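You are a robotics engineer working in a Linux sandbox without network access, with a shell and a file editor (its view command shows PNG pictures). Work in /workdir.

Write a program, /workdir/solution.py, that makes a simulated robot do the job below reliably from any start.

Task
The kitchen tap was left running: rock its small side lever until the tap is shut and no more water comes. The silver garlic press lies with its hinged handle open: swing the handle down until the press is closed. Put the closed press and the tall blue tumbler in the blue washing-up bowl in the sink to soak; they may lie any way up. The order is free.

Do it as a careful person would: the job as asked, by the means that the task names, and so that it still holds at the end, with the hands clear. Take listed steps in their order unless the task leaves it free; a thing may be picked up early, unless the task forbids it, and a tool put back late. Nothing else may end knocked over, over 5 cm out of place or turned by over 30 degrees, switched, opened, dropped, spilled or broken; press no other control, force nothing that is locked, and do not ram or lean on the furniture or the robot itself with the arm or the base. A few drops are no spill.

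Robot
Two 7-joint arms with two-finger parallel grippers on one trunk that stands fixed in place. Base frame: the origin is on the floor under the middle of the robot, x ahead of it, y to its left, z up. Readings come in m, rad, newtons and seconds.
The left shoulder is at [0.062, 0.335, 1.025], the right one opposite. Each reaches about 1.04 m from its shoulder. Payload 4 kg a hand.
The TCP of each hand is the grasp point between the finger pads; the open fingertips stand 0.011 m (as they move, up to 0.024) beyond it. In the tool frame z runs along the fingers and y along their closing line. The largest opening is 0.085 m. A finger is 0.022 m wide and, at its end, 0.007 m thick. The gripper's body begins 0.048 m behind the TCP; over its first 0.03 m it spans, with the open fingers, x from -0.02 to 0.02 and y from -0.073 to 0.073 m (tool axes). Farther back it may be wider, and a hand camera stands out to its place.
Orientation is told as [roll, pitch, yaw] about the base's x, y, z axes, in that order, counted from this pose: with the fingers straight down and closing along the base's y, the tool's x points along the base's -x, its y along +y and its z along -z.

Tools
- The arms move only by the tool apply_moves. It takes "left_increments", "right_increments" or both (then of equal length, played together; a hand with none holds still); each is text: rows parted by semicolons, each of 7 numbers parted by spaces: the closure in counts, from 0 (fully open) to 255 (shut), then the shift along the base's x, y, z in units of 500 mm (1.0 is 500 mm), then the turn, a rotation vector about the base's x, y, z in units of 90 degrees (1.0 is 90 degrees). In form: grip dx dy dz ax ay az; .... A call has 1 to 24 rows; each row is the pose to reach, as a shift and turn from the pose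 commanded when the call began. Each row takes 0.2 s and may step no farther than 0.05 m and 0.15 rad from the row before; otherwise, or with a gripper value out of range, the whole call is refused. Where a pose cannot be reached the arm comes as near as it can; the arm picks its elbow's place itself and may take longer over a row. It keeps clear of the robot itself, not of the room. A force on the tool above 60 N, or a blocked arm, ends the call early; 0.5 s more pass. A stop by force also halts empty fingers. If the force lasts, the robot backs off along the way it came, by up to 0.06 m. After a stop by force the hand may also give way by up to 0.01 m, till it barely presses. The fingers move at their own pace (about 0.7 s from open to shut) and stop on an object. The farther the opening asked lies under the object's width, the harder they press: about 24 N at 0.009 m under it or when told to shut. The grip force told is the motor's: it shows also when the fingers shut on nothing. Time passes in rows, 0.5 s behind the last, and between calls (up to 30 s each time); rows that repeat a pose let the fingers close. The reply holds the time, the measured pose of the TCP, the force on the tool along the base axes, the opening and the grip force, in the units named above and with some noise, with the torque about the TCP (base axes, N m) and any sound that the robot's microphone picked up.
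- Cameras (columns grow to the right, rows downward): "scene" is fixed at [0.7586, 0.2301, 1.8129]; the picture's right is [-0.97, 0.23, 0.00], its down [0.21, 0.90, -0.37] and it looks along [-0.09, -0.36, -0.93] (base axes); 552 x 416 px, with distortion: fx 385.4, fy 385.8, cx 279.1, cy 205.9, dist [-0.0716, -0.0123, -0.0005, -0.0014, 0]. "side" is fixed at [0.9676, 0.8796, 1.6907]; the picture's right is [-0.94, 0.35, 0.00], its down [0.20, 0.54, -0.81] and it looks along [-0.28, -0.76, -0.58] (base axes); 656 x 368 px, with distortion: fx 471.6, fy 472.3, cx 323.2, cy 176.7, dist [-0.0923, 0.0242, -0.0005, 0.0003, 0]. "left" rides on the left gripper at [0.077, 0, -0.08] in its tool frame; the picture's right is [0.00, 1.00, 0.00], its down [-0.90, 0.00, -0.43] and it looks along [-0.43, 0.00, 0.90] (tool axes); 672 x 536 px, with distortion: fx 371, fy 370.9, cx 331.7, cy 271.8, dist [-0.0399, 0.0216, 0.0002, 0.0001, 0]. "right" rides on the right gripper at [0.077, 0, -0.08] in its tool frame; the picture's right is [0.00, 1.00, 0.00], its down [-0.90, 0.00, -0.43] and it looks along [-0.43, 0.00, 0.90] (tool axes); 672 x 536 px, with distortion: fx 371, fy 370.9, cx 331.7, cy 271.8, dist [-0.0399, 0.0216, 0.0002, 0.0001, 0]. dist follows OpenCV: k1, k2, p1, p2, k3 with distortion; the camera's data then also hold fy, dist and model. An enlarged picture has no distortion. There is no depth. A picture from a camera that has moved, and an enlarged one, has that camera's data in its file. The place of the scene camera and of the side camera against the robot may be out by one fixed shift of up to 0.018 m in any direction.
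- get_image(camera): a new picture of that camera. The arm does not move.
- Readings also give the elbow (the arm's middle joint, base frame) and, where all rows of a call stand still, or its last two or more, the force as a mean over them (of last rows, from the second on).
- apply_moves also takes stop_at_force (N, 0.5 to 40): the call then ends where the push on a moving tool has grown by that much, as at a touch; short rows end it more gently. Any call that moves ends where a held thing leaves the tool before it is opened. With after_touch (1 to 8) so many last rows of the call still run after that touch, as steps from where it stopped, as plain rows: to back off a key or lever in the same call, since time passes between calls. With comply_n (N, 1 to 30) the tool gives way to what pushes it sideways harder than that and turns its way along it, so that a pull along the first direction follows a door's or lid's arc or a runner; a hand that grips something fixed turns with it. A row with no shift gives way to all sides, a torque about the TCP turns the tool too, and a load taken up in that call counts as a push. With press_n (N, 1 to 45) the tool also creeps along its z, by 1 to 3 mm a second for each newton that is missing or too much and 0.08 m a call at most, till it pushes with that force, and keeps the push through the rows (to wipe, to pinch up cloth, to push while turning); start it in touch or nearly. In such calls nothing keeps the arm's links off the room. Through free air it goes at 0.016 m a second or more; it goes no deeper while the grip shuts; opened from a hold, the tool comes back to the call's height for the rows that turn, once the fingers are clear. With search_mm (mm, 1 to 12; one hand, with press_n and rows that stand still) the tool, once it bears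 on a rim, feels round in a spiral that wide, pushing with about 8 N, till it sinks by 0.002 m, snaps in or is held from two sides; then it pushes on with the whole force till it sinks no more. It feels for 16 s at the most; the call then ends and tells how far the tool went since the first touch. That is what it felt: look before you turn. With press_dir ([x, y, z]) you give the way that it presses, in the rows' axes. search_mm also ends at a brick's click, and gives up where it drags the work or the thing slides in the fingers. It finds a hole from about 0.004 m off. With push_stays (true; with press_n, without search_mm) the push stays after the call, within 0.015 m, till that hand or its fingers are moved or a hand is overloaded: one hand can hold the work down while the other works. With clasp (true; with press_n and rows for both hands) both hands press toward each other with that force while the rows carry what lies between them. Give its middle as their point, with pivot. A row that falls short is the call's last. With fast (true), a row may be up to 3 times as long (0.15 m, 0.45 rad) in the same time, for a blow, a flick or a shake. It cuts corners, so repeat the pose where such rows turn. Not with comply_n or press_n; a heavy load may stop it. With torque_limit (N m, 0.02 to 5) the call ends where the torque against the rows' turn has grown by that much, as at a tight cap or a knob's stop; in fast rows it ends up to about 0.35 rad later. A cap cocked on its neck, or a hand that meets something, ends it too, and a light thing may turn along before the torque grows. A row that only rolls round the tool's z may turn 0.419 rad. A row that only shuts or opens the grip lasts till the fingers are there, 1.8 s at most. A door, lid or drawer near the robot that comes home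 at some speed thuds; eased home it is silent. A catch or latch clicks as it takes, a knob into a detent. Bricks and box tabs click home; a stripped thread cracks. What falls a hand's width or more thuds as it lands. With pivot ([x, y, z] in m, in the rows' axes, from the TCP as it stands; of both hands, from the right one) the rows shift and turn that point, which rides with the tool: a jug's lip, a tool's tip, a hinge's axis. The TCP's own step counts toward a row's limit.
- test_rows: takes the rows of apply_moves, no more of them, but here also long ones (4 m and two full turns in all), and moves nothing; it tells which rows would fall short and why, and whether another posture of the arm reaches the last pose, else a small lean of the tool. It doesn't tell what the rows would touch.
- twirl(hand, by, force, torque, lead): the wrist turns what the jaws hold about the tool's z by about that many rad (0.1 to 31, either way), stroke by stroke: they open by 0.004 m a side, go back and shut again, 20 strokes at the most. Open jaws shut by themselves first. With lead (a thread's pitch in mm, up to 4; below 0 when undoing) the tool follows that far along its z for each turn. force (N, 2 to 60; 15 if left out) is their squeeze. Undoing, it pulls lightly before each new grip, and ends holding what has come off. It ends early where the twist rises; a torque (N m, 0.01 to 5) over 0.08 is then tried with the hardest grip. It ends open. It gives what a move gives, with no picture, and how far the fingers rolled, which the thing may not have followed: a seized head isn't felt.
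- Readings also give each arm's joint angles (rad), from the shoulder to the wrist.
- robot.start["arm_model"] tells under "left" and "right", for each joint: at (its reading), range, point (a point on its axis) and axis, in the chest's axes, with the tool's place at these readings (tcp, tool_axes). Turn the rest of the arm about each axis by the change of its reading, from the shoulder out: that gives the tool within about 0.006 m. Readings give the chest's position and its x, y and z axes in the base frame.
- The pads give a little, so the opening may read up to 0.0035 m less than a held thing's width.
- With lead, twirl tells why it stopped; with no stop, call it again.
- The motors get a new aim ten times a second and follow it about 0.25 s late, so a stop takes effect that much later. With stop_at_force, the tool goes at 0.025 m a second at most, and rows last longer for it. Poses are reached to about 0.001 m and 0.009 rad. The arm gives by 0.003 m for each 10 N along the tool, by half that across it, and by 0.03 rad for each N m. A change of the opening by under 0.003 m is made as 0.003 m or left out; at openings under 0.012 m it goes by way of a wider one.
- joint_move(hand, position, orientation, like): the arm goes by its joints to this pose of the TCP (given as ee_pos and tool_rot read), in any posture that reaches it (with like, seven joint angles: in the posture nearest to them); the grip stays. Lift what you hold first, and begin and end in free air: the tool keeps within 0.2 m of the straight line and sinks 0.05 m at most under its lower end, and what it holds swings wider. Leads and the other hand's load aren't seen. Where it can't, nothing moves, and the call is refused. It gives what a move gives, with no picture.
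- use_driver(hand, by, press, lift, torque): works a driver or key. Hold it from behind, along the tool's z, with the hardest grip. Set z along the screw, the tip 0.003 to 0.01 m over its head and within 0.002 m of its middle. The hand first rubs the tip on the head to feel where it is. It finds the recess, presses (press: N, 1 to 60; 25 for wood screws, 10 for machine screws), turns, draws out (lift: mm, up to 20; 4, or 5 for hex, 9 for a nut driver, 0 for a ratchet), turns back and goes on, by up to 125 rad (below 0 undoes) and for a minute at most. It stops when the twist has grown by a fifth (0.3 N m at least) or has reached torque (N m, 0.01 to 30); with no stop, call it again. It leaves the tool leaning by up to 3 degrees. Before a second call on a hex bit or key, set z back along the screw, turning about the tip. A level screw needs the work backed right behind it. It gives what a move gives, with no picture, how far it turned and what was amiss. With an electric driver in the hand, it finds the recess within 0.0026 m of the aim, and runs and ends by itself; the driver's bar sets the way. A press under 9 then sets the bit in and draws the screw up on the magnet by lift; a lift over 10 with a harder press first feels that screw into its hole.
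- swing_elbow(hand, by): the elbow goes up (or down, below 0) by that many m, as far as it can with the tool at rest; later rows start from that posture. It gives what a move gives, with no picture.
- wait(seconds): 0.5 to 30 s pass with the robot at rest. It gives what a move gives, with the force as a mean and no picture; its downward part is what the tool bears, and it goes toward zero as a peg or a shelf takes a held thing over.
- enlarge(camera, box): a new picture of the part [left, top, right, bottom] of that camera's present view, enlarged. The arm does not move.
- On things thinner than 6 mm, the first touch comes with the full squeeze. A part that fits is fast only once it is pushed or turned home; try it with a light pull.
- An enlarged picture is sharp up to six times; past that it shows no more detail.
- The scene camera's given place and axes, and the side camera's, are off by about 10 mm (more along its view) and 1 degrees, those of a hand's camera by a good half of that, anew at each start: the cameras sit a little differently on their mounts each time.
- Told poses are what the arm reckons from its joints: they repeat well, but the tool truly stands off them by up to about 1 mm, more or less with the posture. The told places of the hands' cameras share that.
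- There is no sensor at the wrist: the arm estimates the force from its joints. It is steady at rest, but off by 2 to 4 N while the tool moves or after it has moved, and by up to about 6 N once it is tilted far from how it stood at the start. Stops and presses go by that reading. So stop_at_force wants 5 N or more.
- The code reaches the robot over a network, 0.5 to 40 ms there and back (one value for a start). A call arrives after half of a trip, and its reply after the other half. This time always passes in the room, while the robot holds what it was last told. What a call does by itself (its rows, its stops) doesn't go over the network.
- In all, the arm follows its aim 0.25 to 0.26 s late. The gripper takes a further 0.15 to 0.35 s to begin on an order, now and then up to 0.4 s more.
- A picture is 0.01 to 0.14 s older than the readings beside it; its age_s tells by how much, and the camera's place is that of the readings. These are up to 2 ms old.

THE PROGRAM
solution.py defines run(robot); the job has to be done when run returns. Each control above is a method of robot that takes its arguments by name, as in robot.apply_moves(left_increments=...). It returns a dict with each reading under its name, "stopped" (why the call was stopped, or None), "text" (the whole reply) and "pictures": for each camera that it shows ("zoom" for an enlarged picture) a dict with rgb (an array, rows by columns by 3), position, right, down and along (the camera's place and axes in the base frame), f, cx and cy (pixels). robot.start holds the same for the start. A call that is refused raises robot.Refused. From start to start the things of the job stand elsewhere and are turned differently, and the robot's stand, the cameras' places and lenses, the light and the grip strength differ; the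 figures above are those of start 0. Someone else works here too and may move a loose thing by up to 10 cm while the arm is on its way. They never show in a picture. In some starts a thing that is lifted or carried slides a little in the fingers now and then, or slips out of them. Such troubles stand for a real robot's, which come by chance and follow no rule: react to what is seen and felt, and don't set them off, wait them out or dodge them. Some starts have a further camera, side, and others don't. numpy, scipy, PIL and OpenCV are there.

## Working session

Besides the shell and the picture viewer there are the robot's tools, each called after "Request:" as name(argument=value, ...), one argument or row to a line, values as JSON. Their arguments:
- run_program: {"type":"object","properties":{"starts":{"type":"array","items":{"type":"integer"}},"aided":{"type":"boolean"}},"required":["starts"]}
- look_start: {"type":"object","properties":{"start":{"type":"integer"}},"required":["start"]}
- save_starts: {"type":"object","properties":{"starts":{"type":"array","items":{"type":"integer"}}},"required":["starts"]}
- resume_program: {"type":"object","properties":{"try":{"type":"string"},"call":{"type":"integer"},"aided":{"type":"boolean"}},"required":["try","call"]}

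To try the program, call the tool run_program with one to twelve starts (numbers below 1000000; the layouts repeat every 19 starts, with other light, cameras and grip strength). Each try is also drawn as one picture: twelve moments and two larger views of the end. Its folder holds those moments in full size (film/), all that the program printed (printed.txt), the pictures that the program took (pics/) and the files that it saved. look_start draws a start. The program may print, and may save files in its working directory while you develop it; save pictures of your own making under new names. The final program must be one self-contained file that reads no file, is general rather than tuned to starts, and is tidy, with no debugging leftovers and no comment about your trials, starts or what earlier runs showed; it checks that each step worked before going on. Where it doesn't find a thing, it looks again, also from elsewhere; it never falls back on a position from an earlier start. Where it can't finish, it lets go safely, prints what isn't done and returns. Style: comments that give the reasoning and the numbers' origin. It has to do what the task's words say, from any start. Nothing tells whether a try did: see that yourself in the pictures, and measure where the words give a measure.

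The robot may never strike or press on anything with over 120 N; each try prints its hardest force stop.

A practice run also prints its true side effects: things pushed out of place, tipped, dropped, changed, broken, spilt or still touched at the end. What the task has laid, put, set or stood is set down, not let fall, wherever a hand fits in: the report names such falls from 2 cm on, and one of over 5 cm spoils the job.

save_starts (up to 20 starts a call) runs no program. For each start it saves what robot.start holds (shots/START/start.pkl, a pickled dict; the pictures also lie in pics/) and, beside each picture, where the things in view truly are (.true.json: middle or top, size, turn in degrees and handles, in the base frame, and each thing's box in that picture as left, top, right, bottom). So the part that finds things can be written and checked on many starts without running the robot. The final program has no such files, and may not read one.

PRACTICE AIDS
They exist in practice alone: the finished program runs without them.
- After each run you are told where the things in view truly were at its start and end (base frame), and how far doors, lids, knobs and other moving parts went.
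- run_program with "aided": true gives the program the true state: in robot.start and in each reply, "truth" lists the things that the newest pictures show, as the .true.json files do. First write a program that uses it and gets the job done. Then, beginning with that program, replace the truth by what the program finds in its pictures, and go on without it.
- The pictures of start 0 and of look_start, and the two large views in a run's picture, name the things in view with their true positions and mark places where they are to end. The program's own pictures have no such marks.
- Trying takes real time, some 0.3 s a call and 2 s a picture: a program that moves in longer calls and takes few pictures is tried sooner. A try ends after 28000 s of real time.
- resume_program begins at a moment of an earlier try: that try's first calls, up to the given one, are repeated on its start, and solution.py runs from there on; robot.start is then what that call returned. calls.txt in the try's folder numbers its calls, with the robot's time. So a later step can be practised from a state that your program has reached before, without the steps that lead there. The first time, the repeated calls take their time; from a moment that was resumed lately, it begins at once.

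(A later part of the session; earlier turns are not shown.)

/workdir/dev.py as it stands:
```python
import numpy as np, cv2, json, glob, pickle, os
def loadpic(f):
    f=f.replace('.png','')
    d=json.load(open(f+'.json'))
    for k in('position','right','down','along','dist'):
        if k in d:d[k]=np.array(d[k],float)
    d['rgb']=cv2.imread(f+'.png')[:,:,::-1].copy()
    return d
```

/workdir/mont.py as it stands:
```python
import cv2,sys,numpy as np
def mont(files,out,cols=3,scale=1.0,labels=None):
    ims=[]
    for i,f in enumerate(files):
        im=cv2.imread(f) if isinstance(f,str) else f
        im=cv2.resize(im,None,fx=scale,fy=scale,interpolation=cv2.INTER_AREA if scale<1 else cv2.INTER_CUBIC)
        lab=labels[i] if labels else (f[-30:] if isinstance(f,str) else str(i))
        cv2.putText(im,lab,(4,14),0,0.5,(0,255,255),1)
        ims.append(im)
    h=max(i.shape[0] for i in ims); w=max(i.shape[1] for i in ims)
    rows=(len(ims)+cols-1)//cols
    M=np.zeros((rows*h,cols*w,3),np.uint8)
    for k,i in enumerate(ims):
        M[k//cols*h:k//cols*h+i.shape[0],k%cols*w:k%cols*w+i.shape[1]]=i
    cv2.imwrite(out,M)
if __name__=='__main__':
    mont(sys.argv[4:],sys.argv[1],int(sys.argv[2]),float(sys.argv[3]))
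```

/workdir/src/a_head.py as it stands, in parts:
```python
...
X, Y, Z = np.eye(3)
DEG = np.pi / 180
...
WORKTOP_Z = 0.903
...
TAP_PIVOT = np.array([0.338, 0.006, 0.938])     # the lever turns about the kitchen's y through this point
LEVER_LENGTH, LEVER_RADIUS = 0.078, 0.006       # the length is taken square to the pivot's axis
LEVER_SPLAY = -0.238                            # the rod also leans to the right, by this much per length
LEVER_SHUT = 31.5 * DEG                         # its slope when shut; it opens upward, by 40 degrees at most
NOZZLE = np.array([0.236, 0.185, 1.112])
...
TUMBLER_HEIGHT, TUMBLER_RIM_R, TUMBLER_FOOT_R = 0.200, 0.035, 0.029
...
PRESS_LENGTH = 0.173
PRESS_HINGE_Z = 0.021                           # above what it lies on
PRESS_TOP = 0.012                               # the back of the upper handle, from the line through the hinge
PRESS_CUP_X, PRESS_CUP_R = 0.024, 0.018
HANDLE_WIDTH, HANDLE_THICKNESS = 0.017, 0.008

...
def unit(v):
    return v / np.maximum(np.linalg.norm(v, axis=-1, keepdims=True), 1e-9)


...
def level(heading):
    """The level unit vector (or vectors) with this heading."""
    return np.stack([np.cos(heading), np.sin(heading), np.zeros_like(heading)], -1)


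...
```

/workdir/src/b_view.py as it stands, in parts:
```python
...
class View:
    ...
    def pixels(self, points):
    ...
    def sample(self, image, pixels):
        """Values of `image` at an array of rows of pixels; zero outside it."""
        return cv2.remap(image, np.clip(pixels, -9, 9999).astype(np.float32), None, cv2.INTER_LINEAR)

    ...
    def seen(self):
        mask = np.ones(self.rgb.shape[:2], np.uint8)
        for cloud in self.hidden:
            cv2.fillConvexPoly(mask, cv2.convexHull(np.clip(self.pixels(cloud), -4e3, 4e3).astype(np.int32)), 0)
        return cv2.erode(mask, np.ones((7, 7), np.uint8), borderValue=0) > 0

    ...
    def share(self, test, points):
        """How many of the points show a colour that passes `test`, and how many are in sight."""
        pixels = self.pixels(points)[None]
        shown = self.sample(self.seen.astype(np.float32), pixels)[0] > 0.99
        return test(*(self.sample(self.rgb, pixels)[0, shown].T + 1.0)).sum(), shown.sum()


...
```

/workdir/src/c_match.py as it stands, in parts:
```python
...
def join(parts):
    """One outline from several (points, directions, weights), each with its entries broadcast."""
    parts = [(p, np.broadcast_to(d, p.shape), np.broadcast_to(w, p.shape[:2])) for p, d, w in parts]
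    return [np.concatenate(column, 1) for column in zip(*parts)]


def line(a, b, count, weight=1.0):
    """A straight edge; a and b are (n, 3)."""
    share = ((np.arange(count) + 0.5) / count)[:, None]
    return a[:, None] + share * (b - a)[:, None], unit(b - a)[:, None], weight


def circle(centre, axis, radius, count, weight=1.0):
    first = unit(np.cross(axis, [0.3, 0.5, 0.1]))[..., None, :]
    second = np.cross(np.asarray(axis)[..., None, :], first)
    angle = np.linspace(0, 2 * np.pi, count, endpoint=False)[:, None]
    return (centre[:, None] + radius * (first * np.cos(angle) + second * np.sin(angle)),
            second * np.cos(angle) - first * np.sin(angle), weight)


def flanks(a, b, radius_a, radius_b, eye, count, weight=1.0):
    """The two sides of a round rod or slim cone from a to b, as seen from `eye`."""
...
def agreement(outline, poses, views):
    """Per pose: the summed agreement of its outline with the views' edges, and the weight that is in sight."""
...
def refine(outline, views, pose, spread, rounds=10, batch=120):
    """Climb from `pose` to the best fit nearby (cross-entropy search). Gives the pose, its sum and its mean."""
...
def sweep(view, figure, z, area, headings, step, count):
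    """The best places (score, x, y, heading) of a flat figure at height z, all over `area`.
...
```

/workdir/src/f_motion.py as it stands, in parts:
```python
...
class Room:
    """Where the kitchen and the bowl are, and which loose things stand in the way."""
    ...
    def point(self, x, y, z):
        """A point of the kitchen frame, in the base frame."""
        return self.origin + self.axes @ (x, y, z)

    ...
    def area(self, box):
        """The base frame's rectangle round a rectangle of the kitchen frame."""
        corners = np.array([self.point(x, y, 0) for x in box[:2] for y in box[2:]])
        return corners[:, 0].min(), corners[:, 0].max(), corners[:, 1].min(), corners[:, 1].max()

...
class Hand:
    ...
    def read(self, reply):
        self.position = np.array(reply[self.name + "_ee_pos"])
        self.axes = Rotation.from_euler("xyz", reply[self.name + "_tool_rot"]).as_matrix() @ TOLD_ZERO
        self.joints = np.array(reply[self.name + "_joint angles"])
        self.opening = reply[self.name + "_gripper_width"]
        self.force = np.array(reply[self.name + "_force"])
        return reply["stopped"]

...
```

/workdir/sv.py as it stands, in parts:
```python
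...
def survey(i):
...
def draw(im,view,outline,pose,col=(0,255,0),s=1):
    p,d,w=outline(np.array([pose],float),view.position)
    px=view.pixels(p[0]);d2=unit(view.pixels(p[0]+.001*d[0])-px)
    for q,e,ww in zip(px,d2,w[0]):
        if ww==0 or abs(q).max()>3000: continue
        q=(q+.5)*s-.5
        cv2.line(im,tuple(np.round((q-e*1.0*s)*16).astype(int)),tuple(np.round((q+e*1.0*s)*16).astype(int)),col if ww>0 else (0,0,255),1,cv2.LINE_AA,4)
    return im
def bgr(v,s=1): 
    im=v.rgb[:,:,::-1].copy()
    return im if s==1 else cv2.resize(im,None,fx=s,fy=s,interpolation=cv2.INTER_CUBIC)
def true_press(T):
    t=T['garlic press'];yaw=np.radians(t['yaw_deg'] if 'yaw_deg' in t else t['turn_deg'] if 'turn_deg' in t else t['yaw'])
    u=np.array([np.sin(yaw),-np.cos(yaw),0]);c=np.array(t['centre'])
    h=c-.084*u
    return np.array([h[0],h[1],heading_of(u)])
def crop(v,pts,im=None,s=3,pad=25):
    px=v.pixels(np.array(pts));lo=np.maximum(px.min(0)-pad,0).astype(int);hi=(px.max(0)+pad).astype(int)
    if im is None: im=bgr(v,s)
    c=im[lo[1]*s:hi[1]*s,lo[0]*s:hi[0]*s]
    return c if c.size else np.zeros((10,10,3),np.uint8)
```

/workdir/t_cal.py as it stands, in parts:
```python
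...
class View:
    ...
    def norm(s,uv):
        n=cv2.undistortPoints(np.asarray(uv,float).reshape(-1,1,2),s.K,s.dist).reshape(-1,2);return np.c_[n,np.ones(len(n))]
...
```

View /workdir/view/s.png

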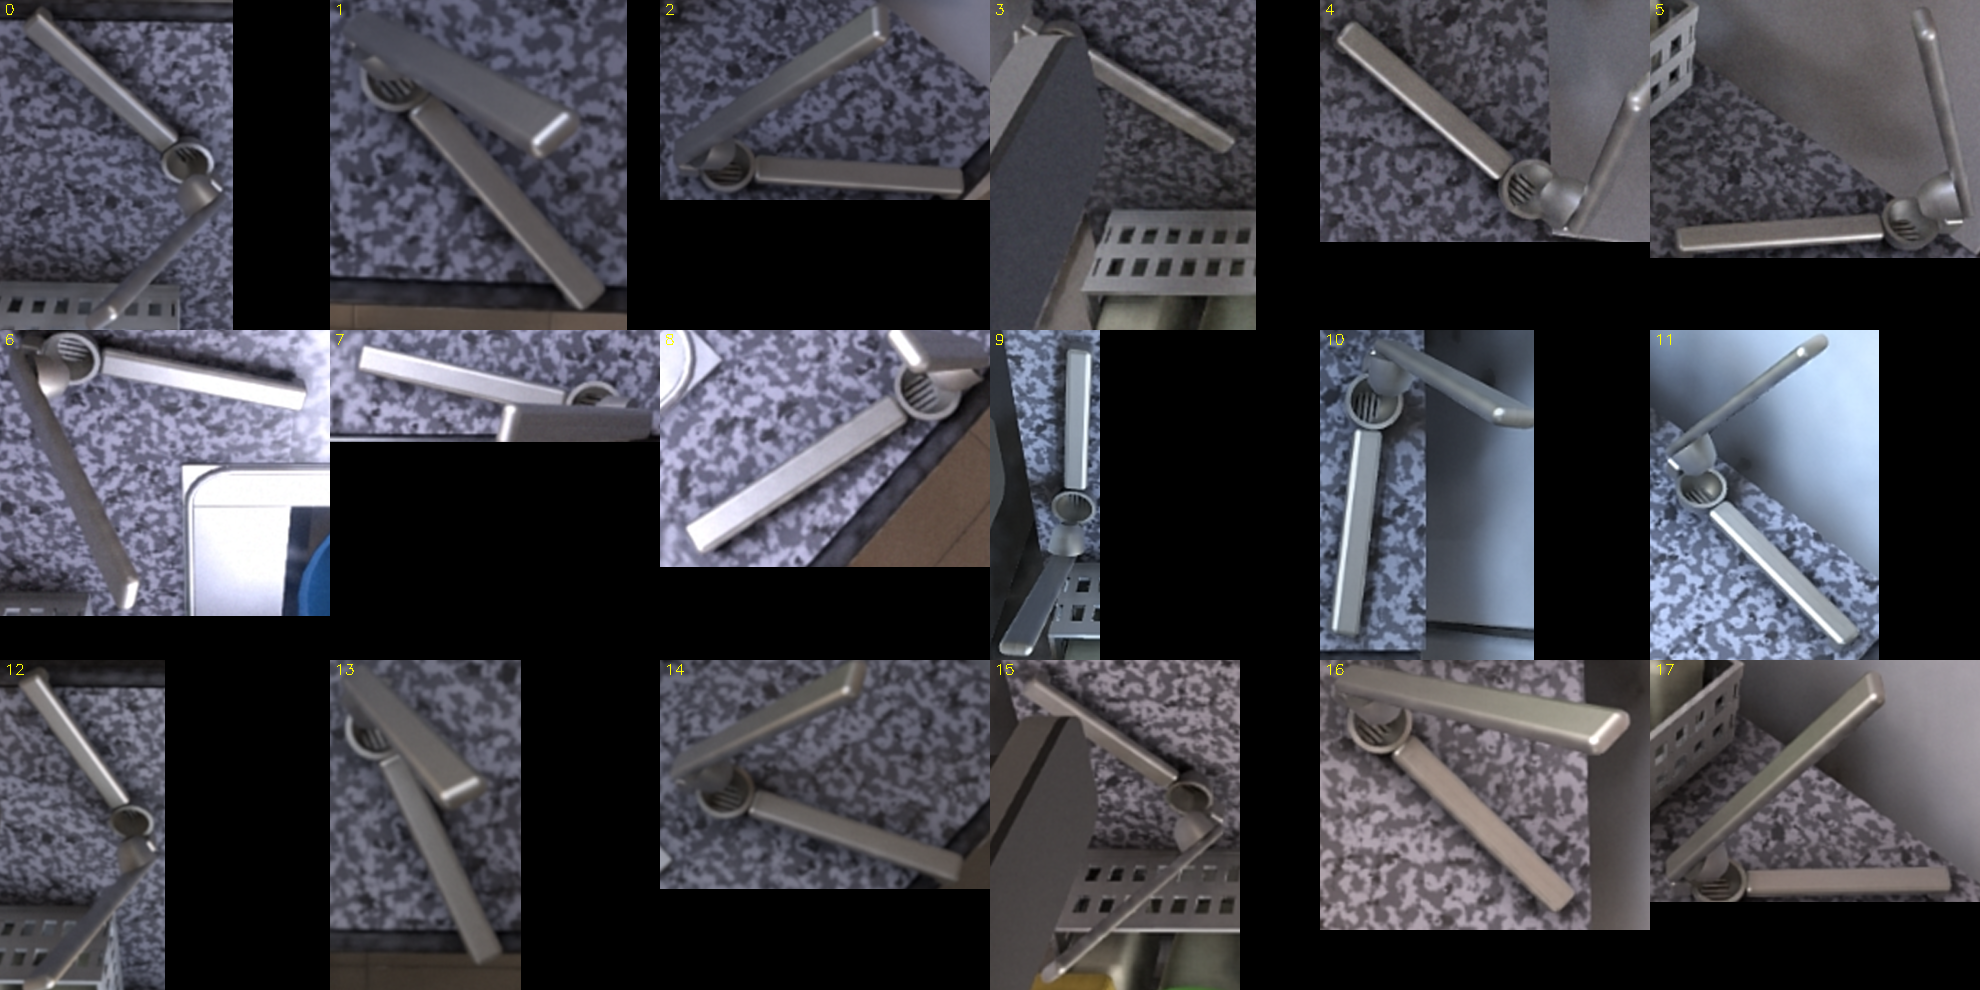

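View /workdir/view/t.png

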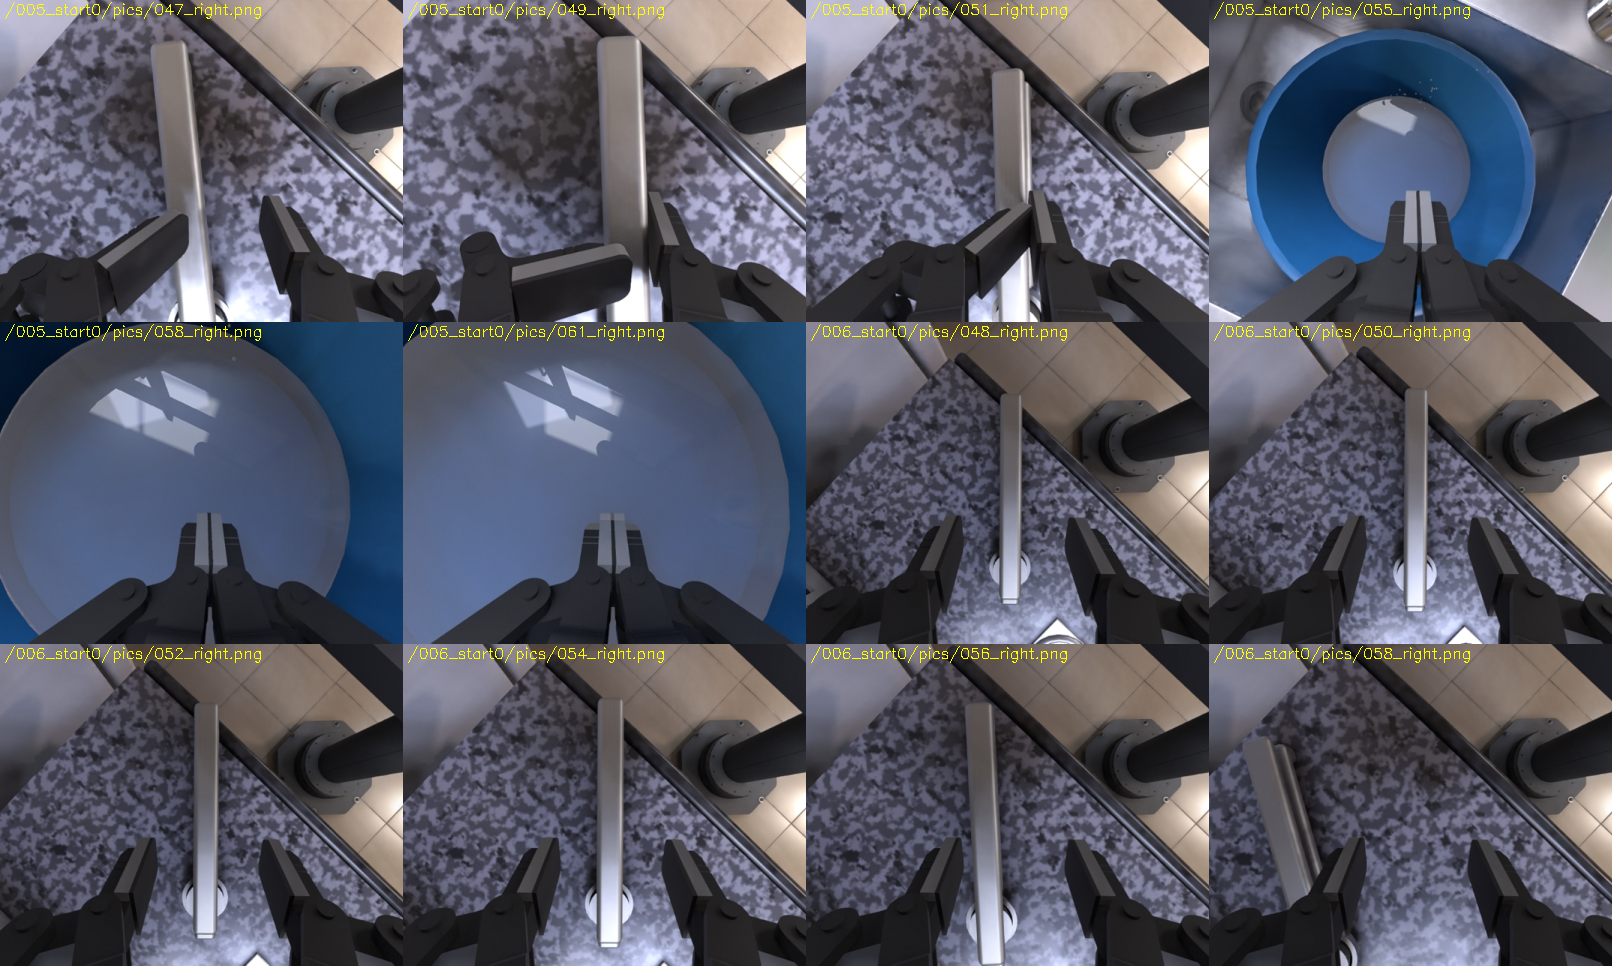

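```bash
cd /workdir && cat > src/e_things.py <<'EOF'
# ---------------------------------------------------------------------------------------------------------
# Finding the press
# A pose is (x, y, z) of the hinge, the heading, pitch and roll of the lower handle, and the opening angle.
# ---------------------------------------------------------------------------------------------------------
def press_axes(poses):
    """Unit vectors along the lower handle, across it and up from it, then along the upper handle and up from it."""
    along, across, up = Rotation.from_euler("ZYX", poses[..., 3:6]).as_matrix().T.swapaxes(1, -1)
    cos, sin = np.cos(poses[..., 6:]), np.sin(poses[..., 6:])
    return along, across, up, cos * along + sin * up, cos * up - sin * along


def handle_outline(start, end, across, up, eye, count):
    """A handle is a bar with rounded edges, smooth inside. That it ends tells it from the worktop's trim."""
    along, rounding = unit(end - start), 0.003
    normal = unit(np.cross(along, eye - start))
    half = rounding * normal + sum(np.sign((normal * axis).sum(1, keepdims=True)) * (size / 2 - rounding) * axis
                                   for axis, size in ((across, HANDLE_WIDTH), (up, HANDLE_THICKNESS)))
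    parts = [line(end - half / 2, end + half / 2, 4, 2.0), (line(start, end, count)[0], normal[:, None], -1.0)]
    for side in (half, -half):
        parts += [line(start + side, end + side, count), line(end + side + 0.008 * along, end + side + 0.04 * along, 8, -1.0)]
    return parts


def press_outline(poses, eye):
    along, across, up, upper, back = press_axes(poses)
    hinge = poses[:, :3]
    lower_middle = hinge + (PRESS_LOWER_Z - PRESS_HINGE_Z) * up
    upper_middle = hinge + (PRESS_TOP - HANDLE_THICKNESS / 2) * back
    cup = hinge + PRESS_CUP_X * along + (PRESS_CUP_Z - PRESS_HINGE_Z) * up
    parts = (handle_outline(lower_middle + (PRESS_CUP_X + PRESS_CUP_R) * along, lower_middle + PRESS_LENGTH * along, across, up, eye, 24)
             + [circle(cup, up, PRESS_CUP_R, 28), circle(cup, up, PRESS_CUP_R - 0.0035, 22, 0.5)])
    points, directions, weights = join(parts)
    # What the upper handle hides of the lower half counts neither way.
    normal = unit(np.cross(upper, eye - upper_middle))
    reach = np.abs((normal * across).sum(1)) * HANDLE_WIDTH / 2 + np.abs((normal * back).sum(1)) * HANDLE_THICKNESS / 2
    rays = unit(points - eye)
    distance = np.abs((rays * normal[:, None]).sum(2)) * np.linalg.norm(upper_middle - eye, axis=1)[:, None]
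    ends = [(rays * np.cross(normal, upper_middle + reach_to * upper - eye)[:, None]).sum(2) for reach_to in (0, PRESS_LENGTH)]
    hidden = (distance < reach[:, None] + 0.001) & (ends[0] * ends[1] < 0) & (up[:, 2:] > 0.5)
    return join([(points, directions, np.where(hidden, 0, weights))]
                + handle_outline(upper_middle, upper_middle + PRESS_LENGTH * upper, across, back, eye, 30))


def fit_press(views, pose, wide=True):
    """Refine the place, the heading and the opening angle of a press that is about here."""
    spread = np.array([0.004, 0.004, 0, 0.03, 0, 0, 0.03]) * (1 if wide else 0.5)
    return refine(press_outline, views, pose, spread, rounds=8, batch=80)


def find_press(views, area, floor):
    """(sum, mean, pose) of the best fit of a press that lies on its feet at height `floor` within `area`."""
    half = 0.065 * X[None]
    figure = join([line(-half + side, half + side, 60) for side in (0.0088 * Y, -0.0088 * Y)]
                  + [(line(-half, half, 60)[0], Y, -0.5)])
    starts = []
    for view in views:
        for _, x, y, heading in sweep(view, figure, floor + PRESS_LOWER_Z, area, np.arange(0, 180, 2.0) * DEG, 0.002, 8):
            # The bar that was found is the lower handle of an open press, or the back of a closed one.
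            on_back = view.position + ((x, y, floor + PRESS_LOWER_Z) - view.position) * (
                1 - (PRESS_HINGE_Z + PRESS_TOP - 0.004 - PRESS_LOWER_Z) / (view.position[2] - floor - PRESS_LOWER_Z))
            for way in (heading, heading + np.pi):
                for middle, shifts, angles in (((x, y, 0), np.arange(0.084, 0.135, 0.006), np.arange(10, 116, 5)),
                                               (on_back, np.arange(0.05, 0.125, 0.004), (0, 4))):
                    starts.append([(*(middle - shift * level(way))[:2], floor + PRESS_HINGE_Z, way, 0, 0, angle * DEG)
                                   for shift in shifts for angle in angles])
    ranked = []
    for poses in map(np.array, starts):
        total, _ = agreement(press_outline, poses, views)
        ranked.append((total.max(), poses[total.argmax()]))
    ranked.sort(key=lambda entry: -entry[0])
    return [fit_press(views, pose) for _, pose in ranked[:8]]


EOF
python - <<'EOF'
import re
s=open('/workdir/src/a_head.py').read()
s=s.replace("PRESS_CUP_X, PRESS_CUP_R = 0.024, 0.018\n","PRESS_LOWER_Z = 0.011                           # the middle of the lower handle, likewise\nPRESS_CUP_X, PRESS_CUP_Z, PRESS_CUP_R = 0.024, 0.0135, 0.018\n")
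open('/workdir/src/a_head.py','w').write(s)
EOF
cat > t3.py <<'EOF'
from sv import *
ims=[]
for i in map(int,sys.argv[1:]):
    V,T,K,rough=survey(i);p=true_press(T);room=Room(K)
    vs=V['right'][:3];t=time.time()
    fits=sorted(find_press(vs,room.area((-.16,.1,-.33,.2)),WORKTOP_Z),key=lambda f:-f[1])
    b=fits[0];e=b[0][[0,1,3]]-p;e[2]=(e[2]+np.pi)%(2*np.pi)-np.pi
    other=[f for f in fits if np.linalg.norm(f[0][:2]-b[0][:2])>.02]
    print(i,np.round(e*1000,1),'ang %.1f sum %.0f mean %.2f'%(b[0][6]/DEG,b[1],b[2]),'other',['%.0f %.2f'%f[1:] for f in other[:2]],'%.1f'%(time.time()-t))
    h=b[0][:3];u=level(b[0][3])
    for v in vs:
        c=crop(v,[h,h+.173*u,h+.173*(u*.5+Z*.87)],draw(bgr(v,3),v,press_outline,b[0],s=3),pad=15)
        f=min(1,400/max(c.shape[:2]));ims.append(cv2.resize(c,None,fx=f,fy=f,interpolation=cv2.INTER_AREA))
mont(ims[:12],'view/s.png',4)
EOF
python t3.py 0 11 2 5 1 3 4 6 7 8 9 10 12
```

```text
0 [-1.1 -0.4 -0. ] ang 60.6 sum 283 mean 0.61 other ['149 0.37', '123 0.40'] 4.9
11 [-19.5   1.6  27.9] ang 59.4 sum 119 mean 0.36 other ['106 0.67', '102 0.65'] 4.7
2 [ 2.3 -0.9 13.5] ang 59.8 sum 268 mean 0.71 other ['174 0.40', '174 0.40'] 4.7
5 [-0.1 -2.  -8.3] ang 59.6 sum 356 mean 0.73 other ['160 0.39', '107 0.55'] 4.7
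1 [-0.7  0.2  2.2] ang 60.2 sum 280 mean 0.66 other ['112 0.40', '112 0.39'] 4.7
3 [-17.6  97.6 226.3] ang 1.0 sum 126 mean 0.42 other ['117 0.35', '112 0.35'] 4.8
4 [-0.1 -2.2  0.7] ang 61.1 sum 282 mean 0.67 other ['142 0.30', '116 0.27'] 4.7
6 [ 0.1 -0.2  8. ] ang 60.1 sum 334 mean 0.68 other ['160 0.36', '120 0.36'] 4.7
7 [  1.2  -1.7 -14.2] ang 60.7 sum 291 mean 0.62 other ['148 0.36', '142 0.35'] 4.8
8 [-41.7 177.8  -2.2] ang 19.6 sum 115 mean 0.39 other ['114 0.31', '112 0.32'] 4.8
9 [ 0.7 -1.  12.9] ang 59.5 sum 275 mean 0.63 other ['202 0.46', '201 0.46'] 4.9
10 [ -0.1  -0.8 -12.4] ang 59.6 sum 301 mean 0.69 other ['148 0.37', '148 0.37'] 5.0
12 [ 0.6 -1.2 -8.1] ang 59.4 sum 286 mean 0.65 other ['180 0.45', '139 0.37'] 4.9
```

View /workdir/view/s.png

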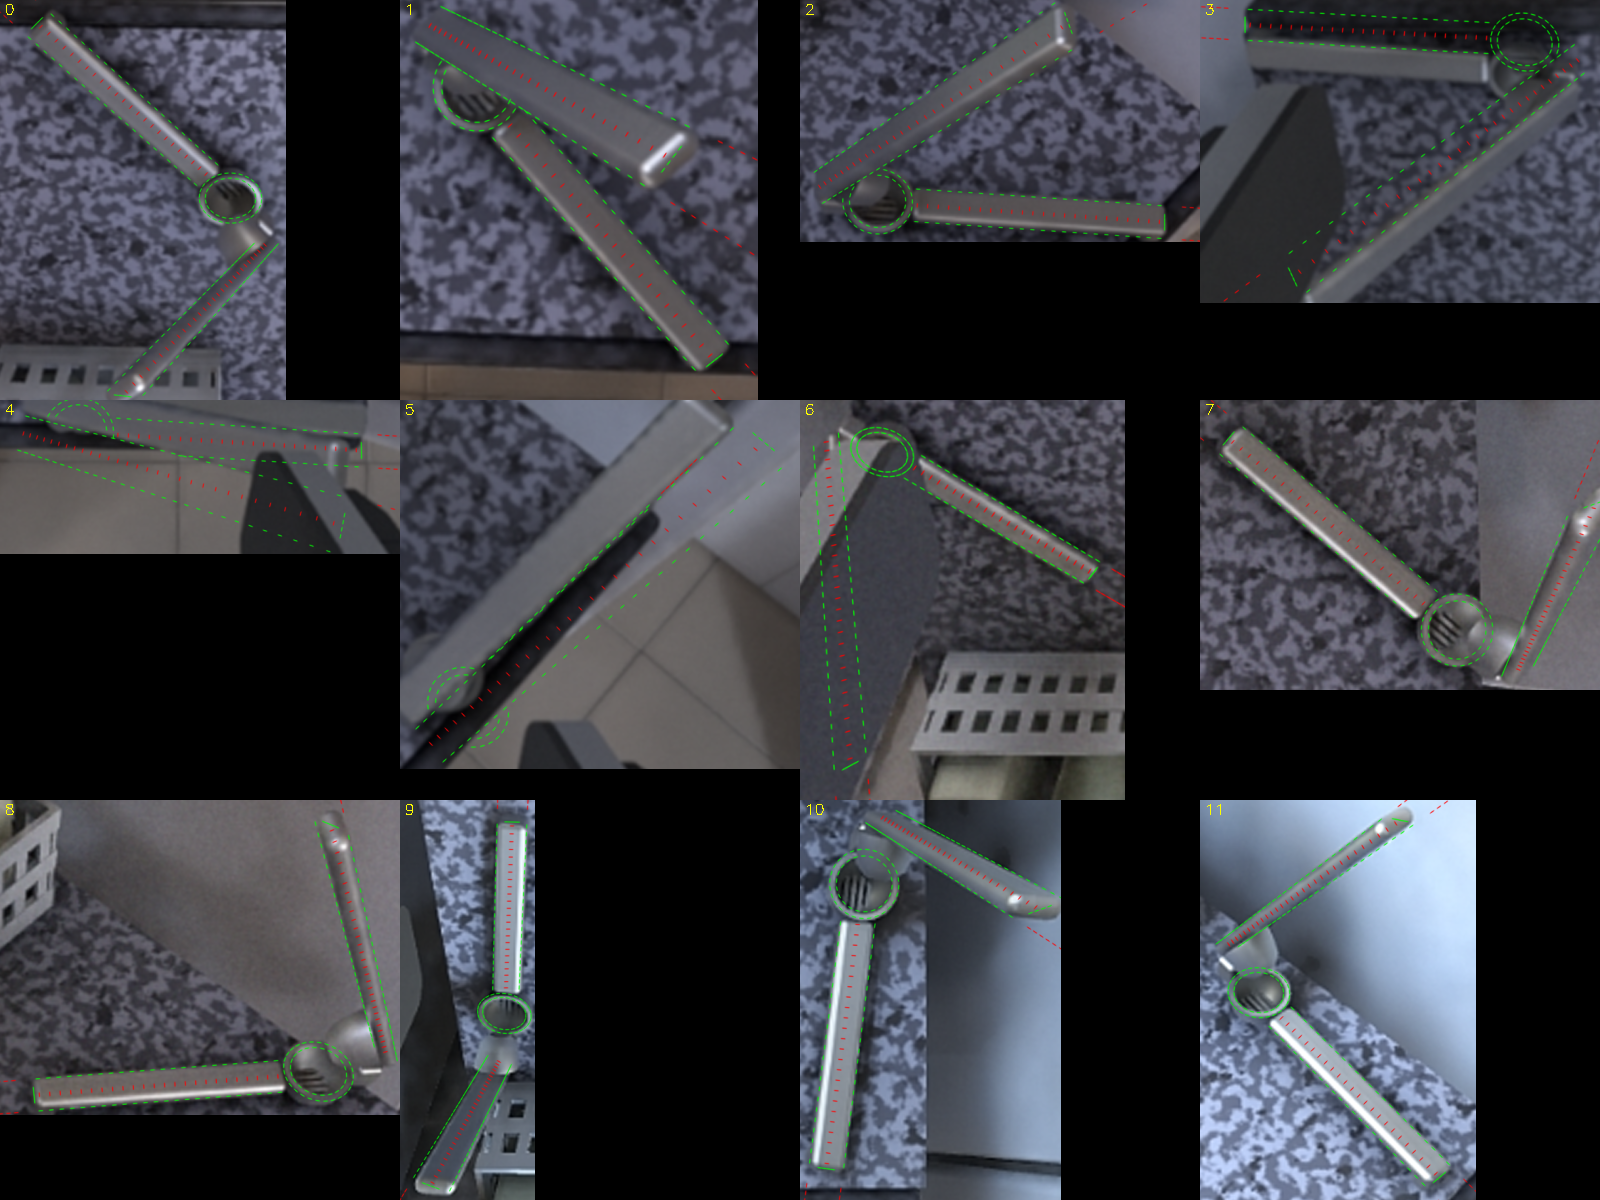

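```bash
cd /workdir && python - <<'EOF'
s=open('src/e_things.py').read()
a=s.index('def find_press');
s=s[:a]+'''def bar_figure(length, width):
    """A smooth bar seen from above, for `sweep`. Edges that run on past its ends count against it."""
    half, beyond = length / 2 * X[None], 0.04 * X
    parts = [(line(-half, half, 60)[0], Y, -0.3)]
    for side in (width / 2 * Y, -width / 2 * Y):
        parts.append(line(side - half, side + half, 60))
        parts += [line(side + sign * (half + beyond / 8), side + sign * (half + beyond), 16, -1.2) for sign in (1, -1)]
    return join(parts)


def find_press(views, area, floor):
    """The best fit of a press that lies on its feet at height `floor` within `area`."""
    # The level bar that shows from above: the lower handle of an open press, or the back of a closed one.
    bars = ((PRESS_CUP_X + PRESS_CUP_R, PRESS_LOWER_Z, np.arange(8, 116, 4)), (0.0, PRESS_HINGE_Z + PRESS_TOP - 0.004, (0, 3, 6)))
    starts = []
    for view, (begin, height, angles) in itertools.product(views, bars):
        figure = bar_figure(PRESS_LENGTH - begin, HANDLE_WIDTH + 0.001)
        for _, x, y, heading in sweep(view, figure, floor + height, area, np.arange(0, 180, 2.0) * DEG, 0.002, 5):
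            poses = np.array([(*((x, y, floor + PRESS_HINGE_Z) - ((begin + PRESS_LENGTH) / 2 + shift) * level(way)), way, 0, 0, angle * DEG)
                              for way in (heading, heading + np.pi) for shift in np.arange(-0.024, 0.025, 0.006) for angle in angles])
            total, _ = agreement(press_outline, poses, views)
            starts.append((total.max(), poses[total.argmax()]))
    starts.sort(key=lambda start: -start[0])
    return [fit_press(views, pose) for _, pose in starts[:6]]


'''
open('src/e_things.py','w').write(s)
EOF
python t3.py 11 3 8 1 0 2 5 4 6 7 9 10 12
```

```text
11 [-0.4 -1.3 -4. ] ang 60.8 sum 233 mean 0.69 other ['142 0.41', '133 0.36'] 6.6
3 [-1.5  0.2 -5.4] ang 60.0 sum 300 mean 0.66 other [] 6.7
8 [ 1.3 -0.5 -1.3] ang 59.7 sum 278 mean 0.60 other [] 7.0
1 [-1.  -0.2 -3.8] ang 60.0 sum 281 mean 0.66 other [] 7.0
0 [-1.  -0.7  0.1] ang 59.4 sum 284 mean 0.61 other [] 6.7
2 [ 2.2 -0.9 11.7] ang 59.8 sum 268 mean 0.71 other [] 6.6
5 [-0.2 -2.1 -9.8] ang 59.6 sum 356 mean 0.73 other [] 6.8
4 [-0.2 -2.2  0.7] ang 61.1 sum 282 mean 0.67 other [] 6.7
6 [ 0.2 -0.3  8.5] ang 60.0 sum 334 mean 0.68 other [] 6.9
7 [  1.2  -1.6 -13.5] ang 60.7 sum 291 mean 0.62 other [] 6.9
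9 [ 0.6 -1.1 12.4] ang 59.4 sum 275 mean 0.63 other [] 6.7
10 [ -0.   -0.7 -11.7] ang 59.6 sum 301 mean 0.70 other ['163 0.51'] 6.8
12 [  1.   -1.4 -11.7] ang 59.3 sum 287 mean 0.65 other ['219 0.60', '217 0.60'] 6.8
```

```bash
cd /workdir && cat > t4.py <<'EOF'
from sv import *
ims=[];ims2=[]
for i in range(13):
    V,T,K,rough=survey(i);room=Room(K)
    c=np.array(T['tall tumbler']['centre']);b=np.array(T['washing-up bowl']['centre'])
    o=[]
    for v in V['left'][1:]:
        tow=unit((v.position-c)*[1,1,0])
        if np.linalg.norm((v.position-c)[:2])<.1: continue
        P=np.array([c*[1,1,0]+z*Z+tow*.031 for z in np.linspace(.92,1.0,10)])
        px=v.pixels(P)[None];ok=v.sample(v.seen.astype('f'),px)[0]>.99
        if ok.sum()>3:o.append(np.median(v.sample(v.rgb,px)[0][ok],0).astype(int))
    v=V['right'][3];P=circle(np.r_[b[:2],.84][None],Z,.125,40)[0][0];P=P[P[:,0]>b[0]]
    print(i,*o,'bowl',np.median(v.sample(v.rgb,v.pixels(P)[None])[0],0).astype(int))
    piv=room.point(*TAP_PIVOT)
    if i<12:
        v=V['right'][4];ims.append(crop(v,[piv,piv+(-.06,-.02,.055)],pad=30,s=2))
        v=V['right'][3];n=room.point(*NOZZLE);im=bgr(v,1)
        for z in (1.112,1.0,.9,.8):
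            cv2.circle(im,tuple(v.pixels(np.r_[n[:2],z]).round().astype(int)),1,(0,0,255),-1)
        ims2.append(im[:260,60:300])
mont(ims+ims2,'view/s.png',6)
EOF
python t4.py
```

```text
0 [ 56  59 107] [42 46 89] bowl [14 44 68]
1 [33 33 49] bowl [15 46 75]
2 [37 44 77] bowl [18 53 82]
3 [51 55 82] [31 36 74] bowl [16 51 90]
4 [ 35  48 109] [30 42 96] bowl [18 49 74]
5 [45 52 96] [31 39 84] bowl [10 42 82]
6 [61 67 96] [31 38 73] bowl [ 5 27 50]
7 [33 34 50] [20 23 45] [50 52 68] bowl [ 8 33 58]
8 [ 36  46 102] [53 59 96] [32 42 98] bowl [14 45 76]
9 [52 55 83] [31 38 72] [63 64 86] bowl [11 36 55]
10 [32 32 54] bowl [ 8 32 50]
11 [31 36 68] bowl [11 42 73]
12 [ 57  70 139] [ 47  59 120] bowl [ 8 30 46]
```

View /workdir/view/s.png

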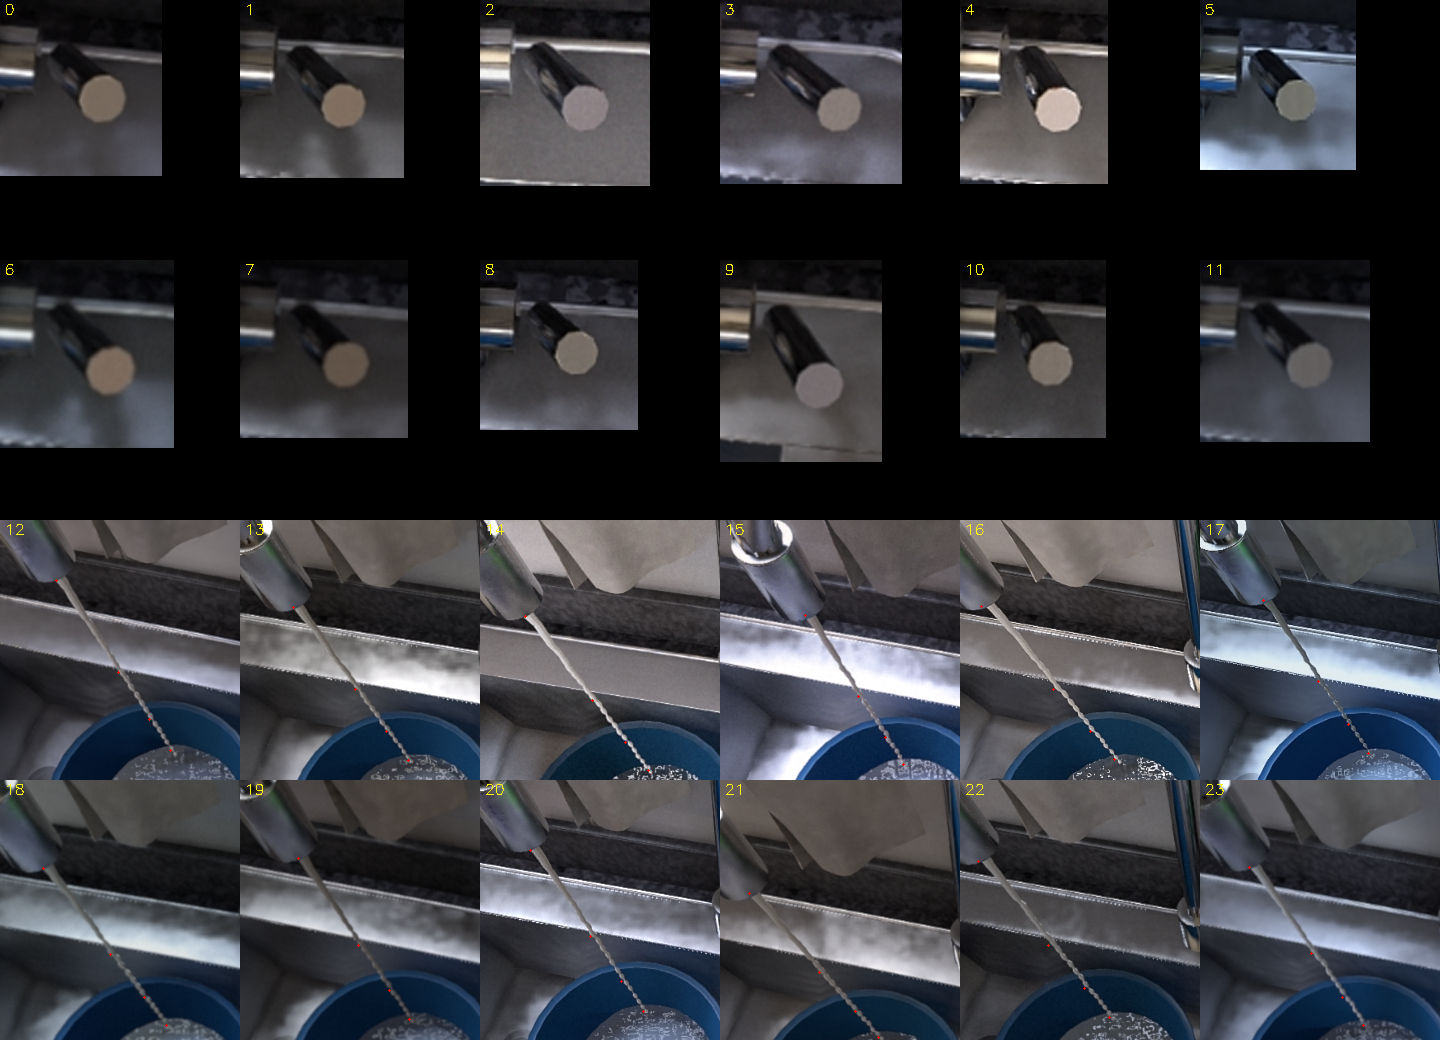

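```bash
cd /workdir && cat >> src/e_things.py <<'EOF'
# ---------------------------------------------------------------------------------------------------------
# Finding the tumbler
# A pose is (x, y, z) of the middle of its foot, then the heading and the angle by which it leans from upright.
# ---------------------------------------------------------------------------------------------------------
def tumbler_axis(poses):
    return np.sin(poses[..., 4:]) * level(poses[..., 3]) + np.cos(poses[..., 4:]) * Z


def tumbler_outline(poses, eye):
    foot, axis = poses[:, :3], tumbler_axis(poses)
    rim = foot + TUMBLER_HEIGHT * axis
    # From nearly in line with the axis, the rim hides the flanks.
    aside = np.linalg.norm(np.cross(eye - foot, axis), axis=1, keepdims=True) > TUMBLER_RIM_R + 0.015
    parts = flanks(foot, rim, TUMBLER_FOOT_R, TUMBLER_RIM_R, eye, 40, aside * 1.0)
    for centre, radius, outward in ((foot, TUMBLER_FOOT_R, -axis), (rim, TUMBLER_RIM_R, axis)):
        points, directions, _ = circle(centre, axis, radius, 50)
        shown = ((((eye - points) * (points - centre[:, None])).sum(2) > 0)
                 | (((eye - centre) * outward).sum(1, keepdims=True) > 0))
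        parts.append((points, directions, shown * 1.0))
    return join(parts)


def is_tumbler_blue(red, green, blue):
    """Its blue leans to violet, where the bowl's leans to green."""
    return (blue > 1.25 * green) & (green < 1.6 * red)


def tumbler_colour(views, pose):
    """The share of the tumbler's outside, as far as it faces the cameras, that has its colour."""
    axis, heights = tumbler_axis(pose), np.linspace(0.01, TUMBLER_HEIGHT - 0.01, 20)
    counts = []
    for view in views:
        ring = circle(pose[None, :3], axis, 1.0, 24)[0][0] - pose[:3]
        points = np.array([pose[:3] + h * axis + np.interp(h, (0, TUMBLER_HEIGHT), (TUMBLER_FOOT_R, TUMBLER_RIM_R)) * ring for h in heights])
        facing = (unit(view.position - points) * ring).sum(2) > 0.15
        counts.append(view.share(is_tumbler_blue, points[facing]) if facing.any() else (0, 0))
    hits, shown = np.sum(counts, 0)
    return hits / max(shown, 10)


def fit_tumbler(views, pose):
    lying = pose[4] > 45 * DEG
    return refine(tumbler_outline, views, pose, (0.004, 0.004, 0, 0.03 * lying, 0), rounds=7, batch=50)


def find_tumbler(views, area, floor):
    """The best fit of the tumbler, standing or lying at height `floor` within `area`."""
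    starts = []
    for view in views:
        rim = join([circle(np.zeros((1, 3)), Z, TUMBLER_RIM_R, 100)])
        starts += [(x, y, floor, 0, 0) for _, x, y, _ in sweep(view, rim, floor + TUMBLER_HEIGHT, area, [0.0], 0.002, 3)]
    return [fit_tumbler(views, pose) for pose in starts]


# ---------------------------------------------------------------------------------------------------------
# The tap
# ---------------------------------------------------------------------------------------------------------
def lever_direction(angle):
    """From the pivot along the lever, in the kitchen frame, with unit length square to the pivot's axis."""
    slope = LEVER_SHUT + angle
    return np.stack([-np.cos(slope), np.full_like(slope, LEVER_SPLAY), np.sin(slope)], -1)


def find_lever(views, room):
    """The lever's opening angle and the mean agreement of its outline."""
    def outline(poses, eye):
        # Beside the angle, a pose holds a small shift along the pivot's axis, to take up what the frame is off by.
        pivot = room.point(*TAP_PIVOT) + poses[:, 1:] * room.axes[:, 1]
        rod = LEVER_LENGTH * lever_direction(poses[:, 0]) @ room.axes.T
        return join(flanks(pivot + 0.25 * rod, pivot + rod, LEVER_RADIUS, LEVER_RADIUS, eye, 12)
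                    + [circle(pivot + rod, unit(rod), LEVER_RADIUS, 24)])

    poses = np.array(list(itertools.product(np.arange(-5, 45, 0.5) * DEG, np.arange(-0.008, 0.0081, 0.0005))))
    total, sight = agreement(outline, poses, views)
    best = total.argmax()
    return poses[best, 0], poses[best, 1], total[best] / max(sight[best], 24)


def stream_strength(view, room):
    """How well a thin upright thread under the nozzle agrees with the picture; None if it isn't in sight."""
    def outline(poses, eye):
        top = room.point(*NOZZLE) + poses @ room.axes.T[:2]
        return join(flanks(top - 0.02 * Z, top - 0.25 * Z, 0.0025, 0.002, eye, 60))

    poses = np.array(list(itertools.product(np.arange(-0.008, 0.0081, 0.001), repeat=2)))
    total, sight = agreement(outline, poses, [view])
    return total.max() / sight.max() if sight.max() > 50 else None


EOF
cat > t4.py <<'EOF'
from sv import *
ims=[]
for i in range(13):
    V,T,K,rough=survey(i)
    K2=refine(sink_outline,V['right'],K,(.003,.003,.005))[0];room=Room(K2)
    c=np.array(T['tall tumbler']['centre']);t=time.time()
    vs=V['left']
    fits=sorted(find_tumbler(vs,room.area((-.16,0,0,.9)),WORKTOP_Z),key=lambda f:-f[1]);b=fits[0]
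    other=[f for f in fits if np.linalg.norm(f[0][:2]-b[0][:2])>.02]
    a=find_lever(V['right'][3:],room);a1=find_lever(V['right'][4:],room)
    print(i,np.round((b[0][:2]-c[:2])*1000,1),'%.0f %.2f col %.2f'%(*b[1:],tumbler_colour(vs,b[0])),['%.0f %.2f %.2f'%(*f[1:],tumbler_colour(vs,f[0])) for f in other[:1]],'%.1f'%(time.time()-t),
       'lever %.1f %.1f %.2f | %.1f %.1f %.2f'%(a[0]/DEG,a[1]*1000,a[2],a1[0]/DEG,a1[1]*1000,a1[2]),'water',[None if s is None else round(s,2) for s in [stream_strength(v,room) for v in V['right'][3:]]])
    if i<3:
        for v in vs:
            cc=crop(v,[c-.1*Z,c+.1*Z],draw(bgr(v,2),v,tumbler_outline,b[0],s=2),pad=55,s=2)
            f=min(1,400/max(cc.shape[:2]));ims.append(cv2.resize(cc,None,fx=f,fy=f,interpolation=cv2.INTER_AREA))
mont(ims[:12],'view/s.png',4)
EOF
python t4.py
```

```text
0 [0.8 0. ] 421 0.86 col 1.00 ['110 0.25 0.07'] 0.9 lever 16.0 -0.5 0.46 | 16.5 -0.5 0.49 water [np.float64(0.78), np.float64(0.73)]
1 [-1.2  0.4] 384 0.87 col 1.00 ['92 0.18 0.00'] 0.8 lever 15.0 -1.0 0.48 | 13.5 -2.5 0.53 water [np.float64(0.85), np.float64(0.79)]
2 [-0.8 -0.3] 322 0.81 col 1.00 ['93 0.16 0.06'] 0.8 lever 15.0 -1.5 0.55 | 15.0 -2.0 0.58 water [np.float64(0.92), np.float64(0.82)]
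3 [-2.7 -2.3] 343 0.83 col 0.99 ['117 0.23 0.00'] 0.8 lever 15.0 -1.0 0.58 | 15.0 -1.5 0.57 water [np.float64(0.76), np.float64(0.62)]
4 [-0.5  1.8] 429 0.82 col 1.00 ['94 0.19 0.00'] 0.8 lever 15.0 -3.0 0.45 | 23.5 -8.0 0.51 water [np.float64(0.86), np.float64(0.79)]
5 [0.1 1.2] 316 0.82 col 1.00 ['159 0.32 0.22'] 0.8 lever 22.5 -7.0 0.47 | 22.5 -7.0 0.51 water [np.float64(0.7), np.float64(0.65)]
6 [ 0.3 -0.8] 349 0.80 col 0.98 ['73 0.16 0.00'] 0.8 lever 15.0 -1.5 0.47 | 15.5 -1.0 0.51 water [np.float64(0.73), np.float64(0.67)]
7 [-2.  -0.5] 315 0.83 col 0.94 ['82 0.15 0.05'] 0.8 lever 14.0 -1.0 0.49 | 14.0 -1.0 0.49 water [np.float64(0.81), np.float64(0.8)]
8 [-0.5  2.1] 433 0.83 col 0.99 ['131 0.29 0.07'] 0.8 lever 14.5 -1.5 0.44 | 14.5 -2.0 0.44 water [np.float64(0.79), np.float64(0.84)]
9 [ 0.7 -2.8] 308 0.79 col 1.00 ['85 0.18 0.00'] 0.8 lever 15.0 0.5 0.50 | 15.0 0.5 0.50 water [np.float64(0.86), np.float64(0.79)]
10 [ 0.5 -1.1] 331 0.84 col 1.00 ['86 0.19 0.00'] 0.8 lever 14.0 -2.0 0.46 | 15.0 -1.5 0.46 water [np.float64(0.82), np.float64(0.79)]
11 [-0.6 -1.4] 368 0.82 col 1.00 ['93 0.32 0.18'] 0.8 lever 15.5 -1.5 0.49 | 15.0 -2.0 0.53 water [np.float64(0.83), np.float64(0.79)]
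12 [2. 3.] 421 0.88 col 0.98 ['98 0.20 0.12'] 0.8 lever 14.5 -0.5 0.56 | 15.0 0.0 0.53 water [np.float64(0.89), np.float64(0.83)]
```

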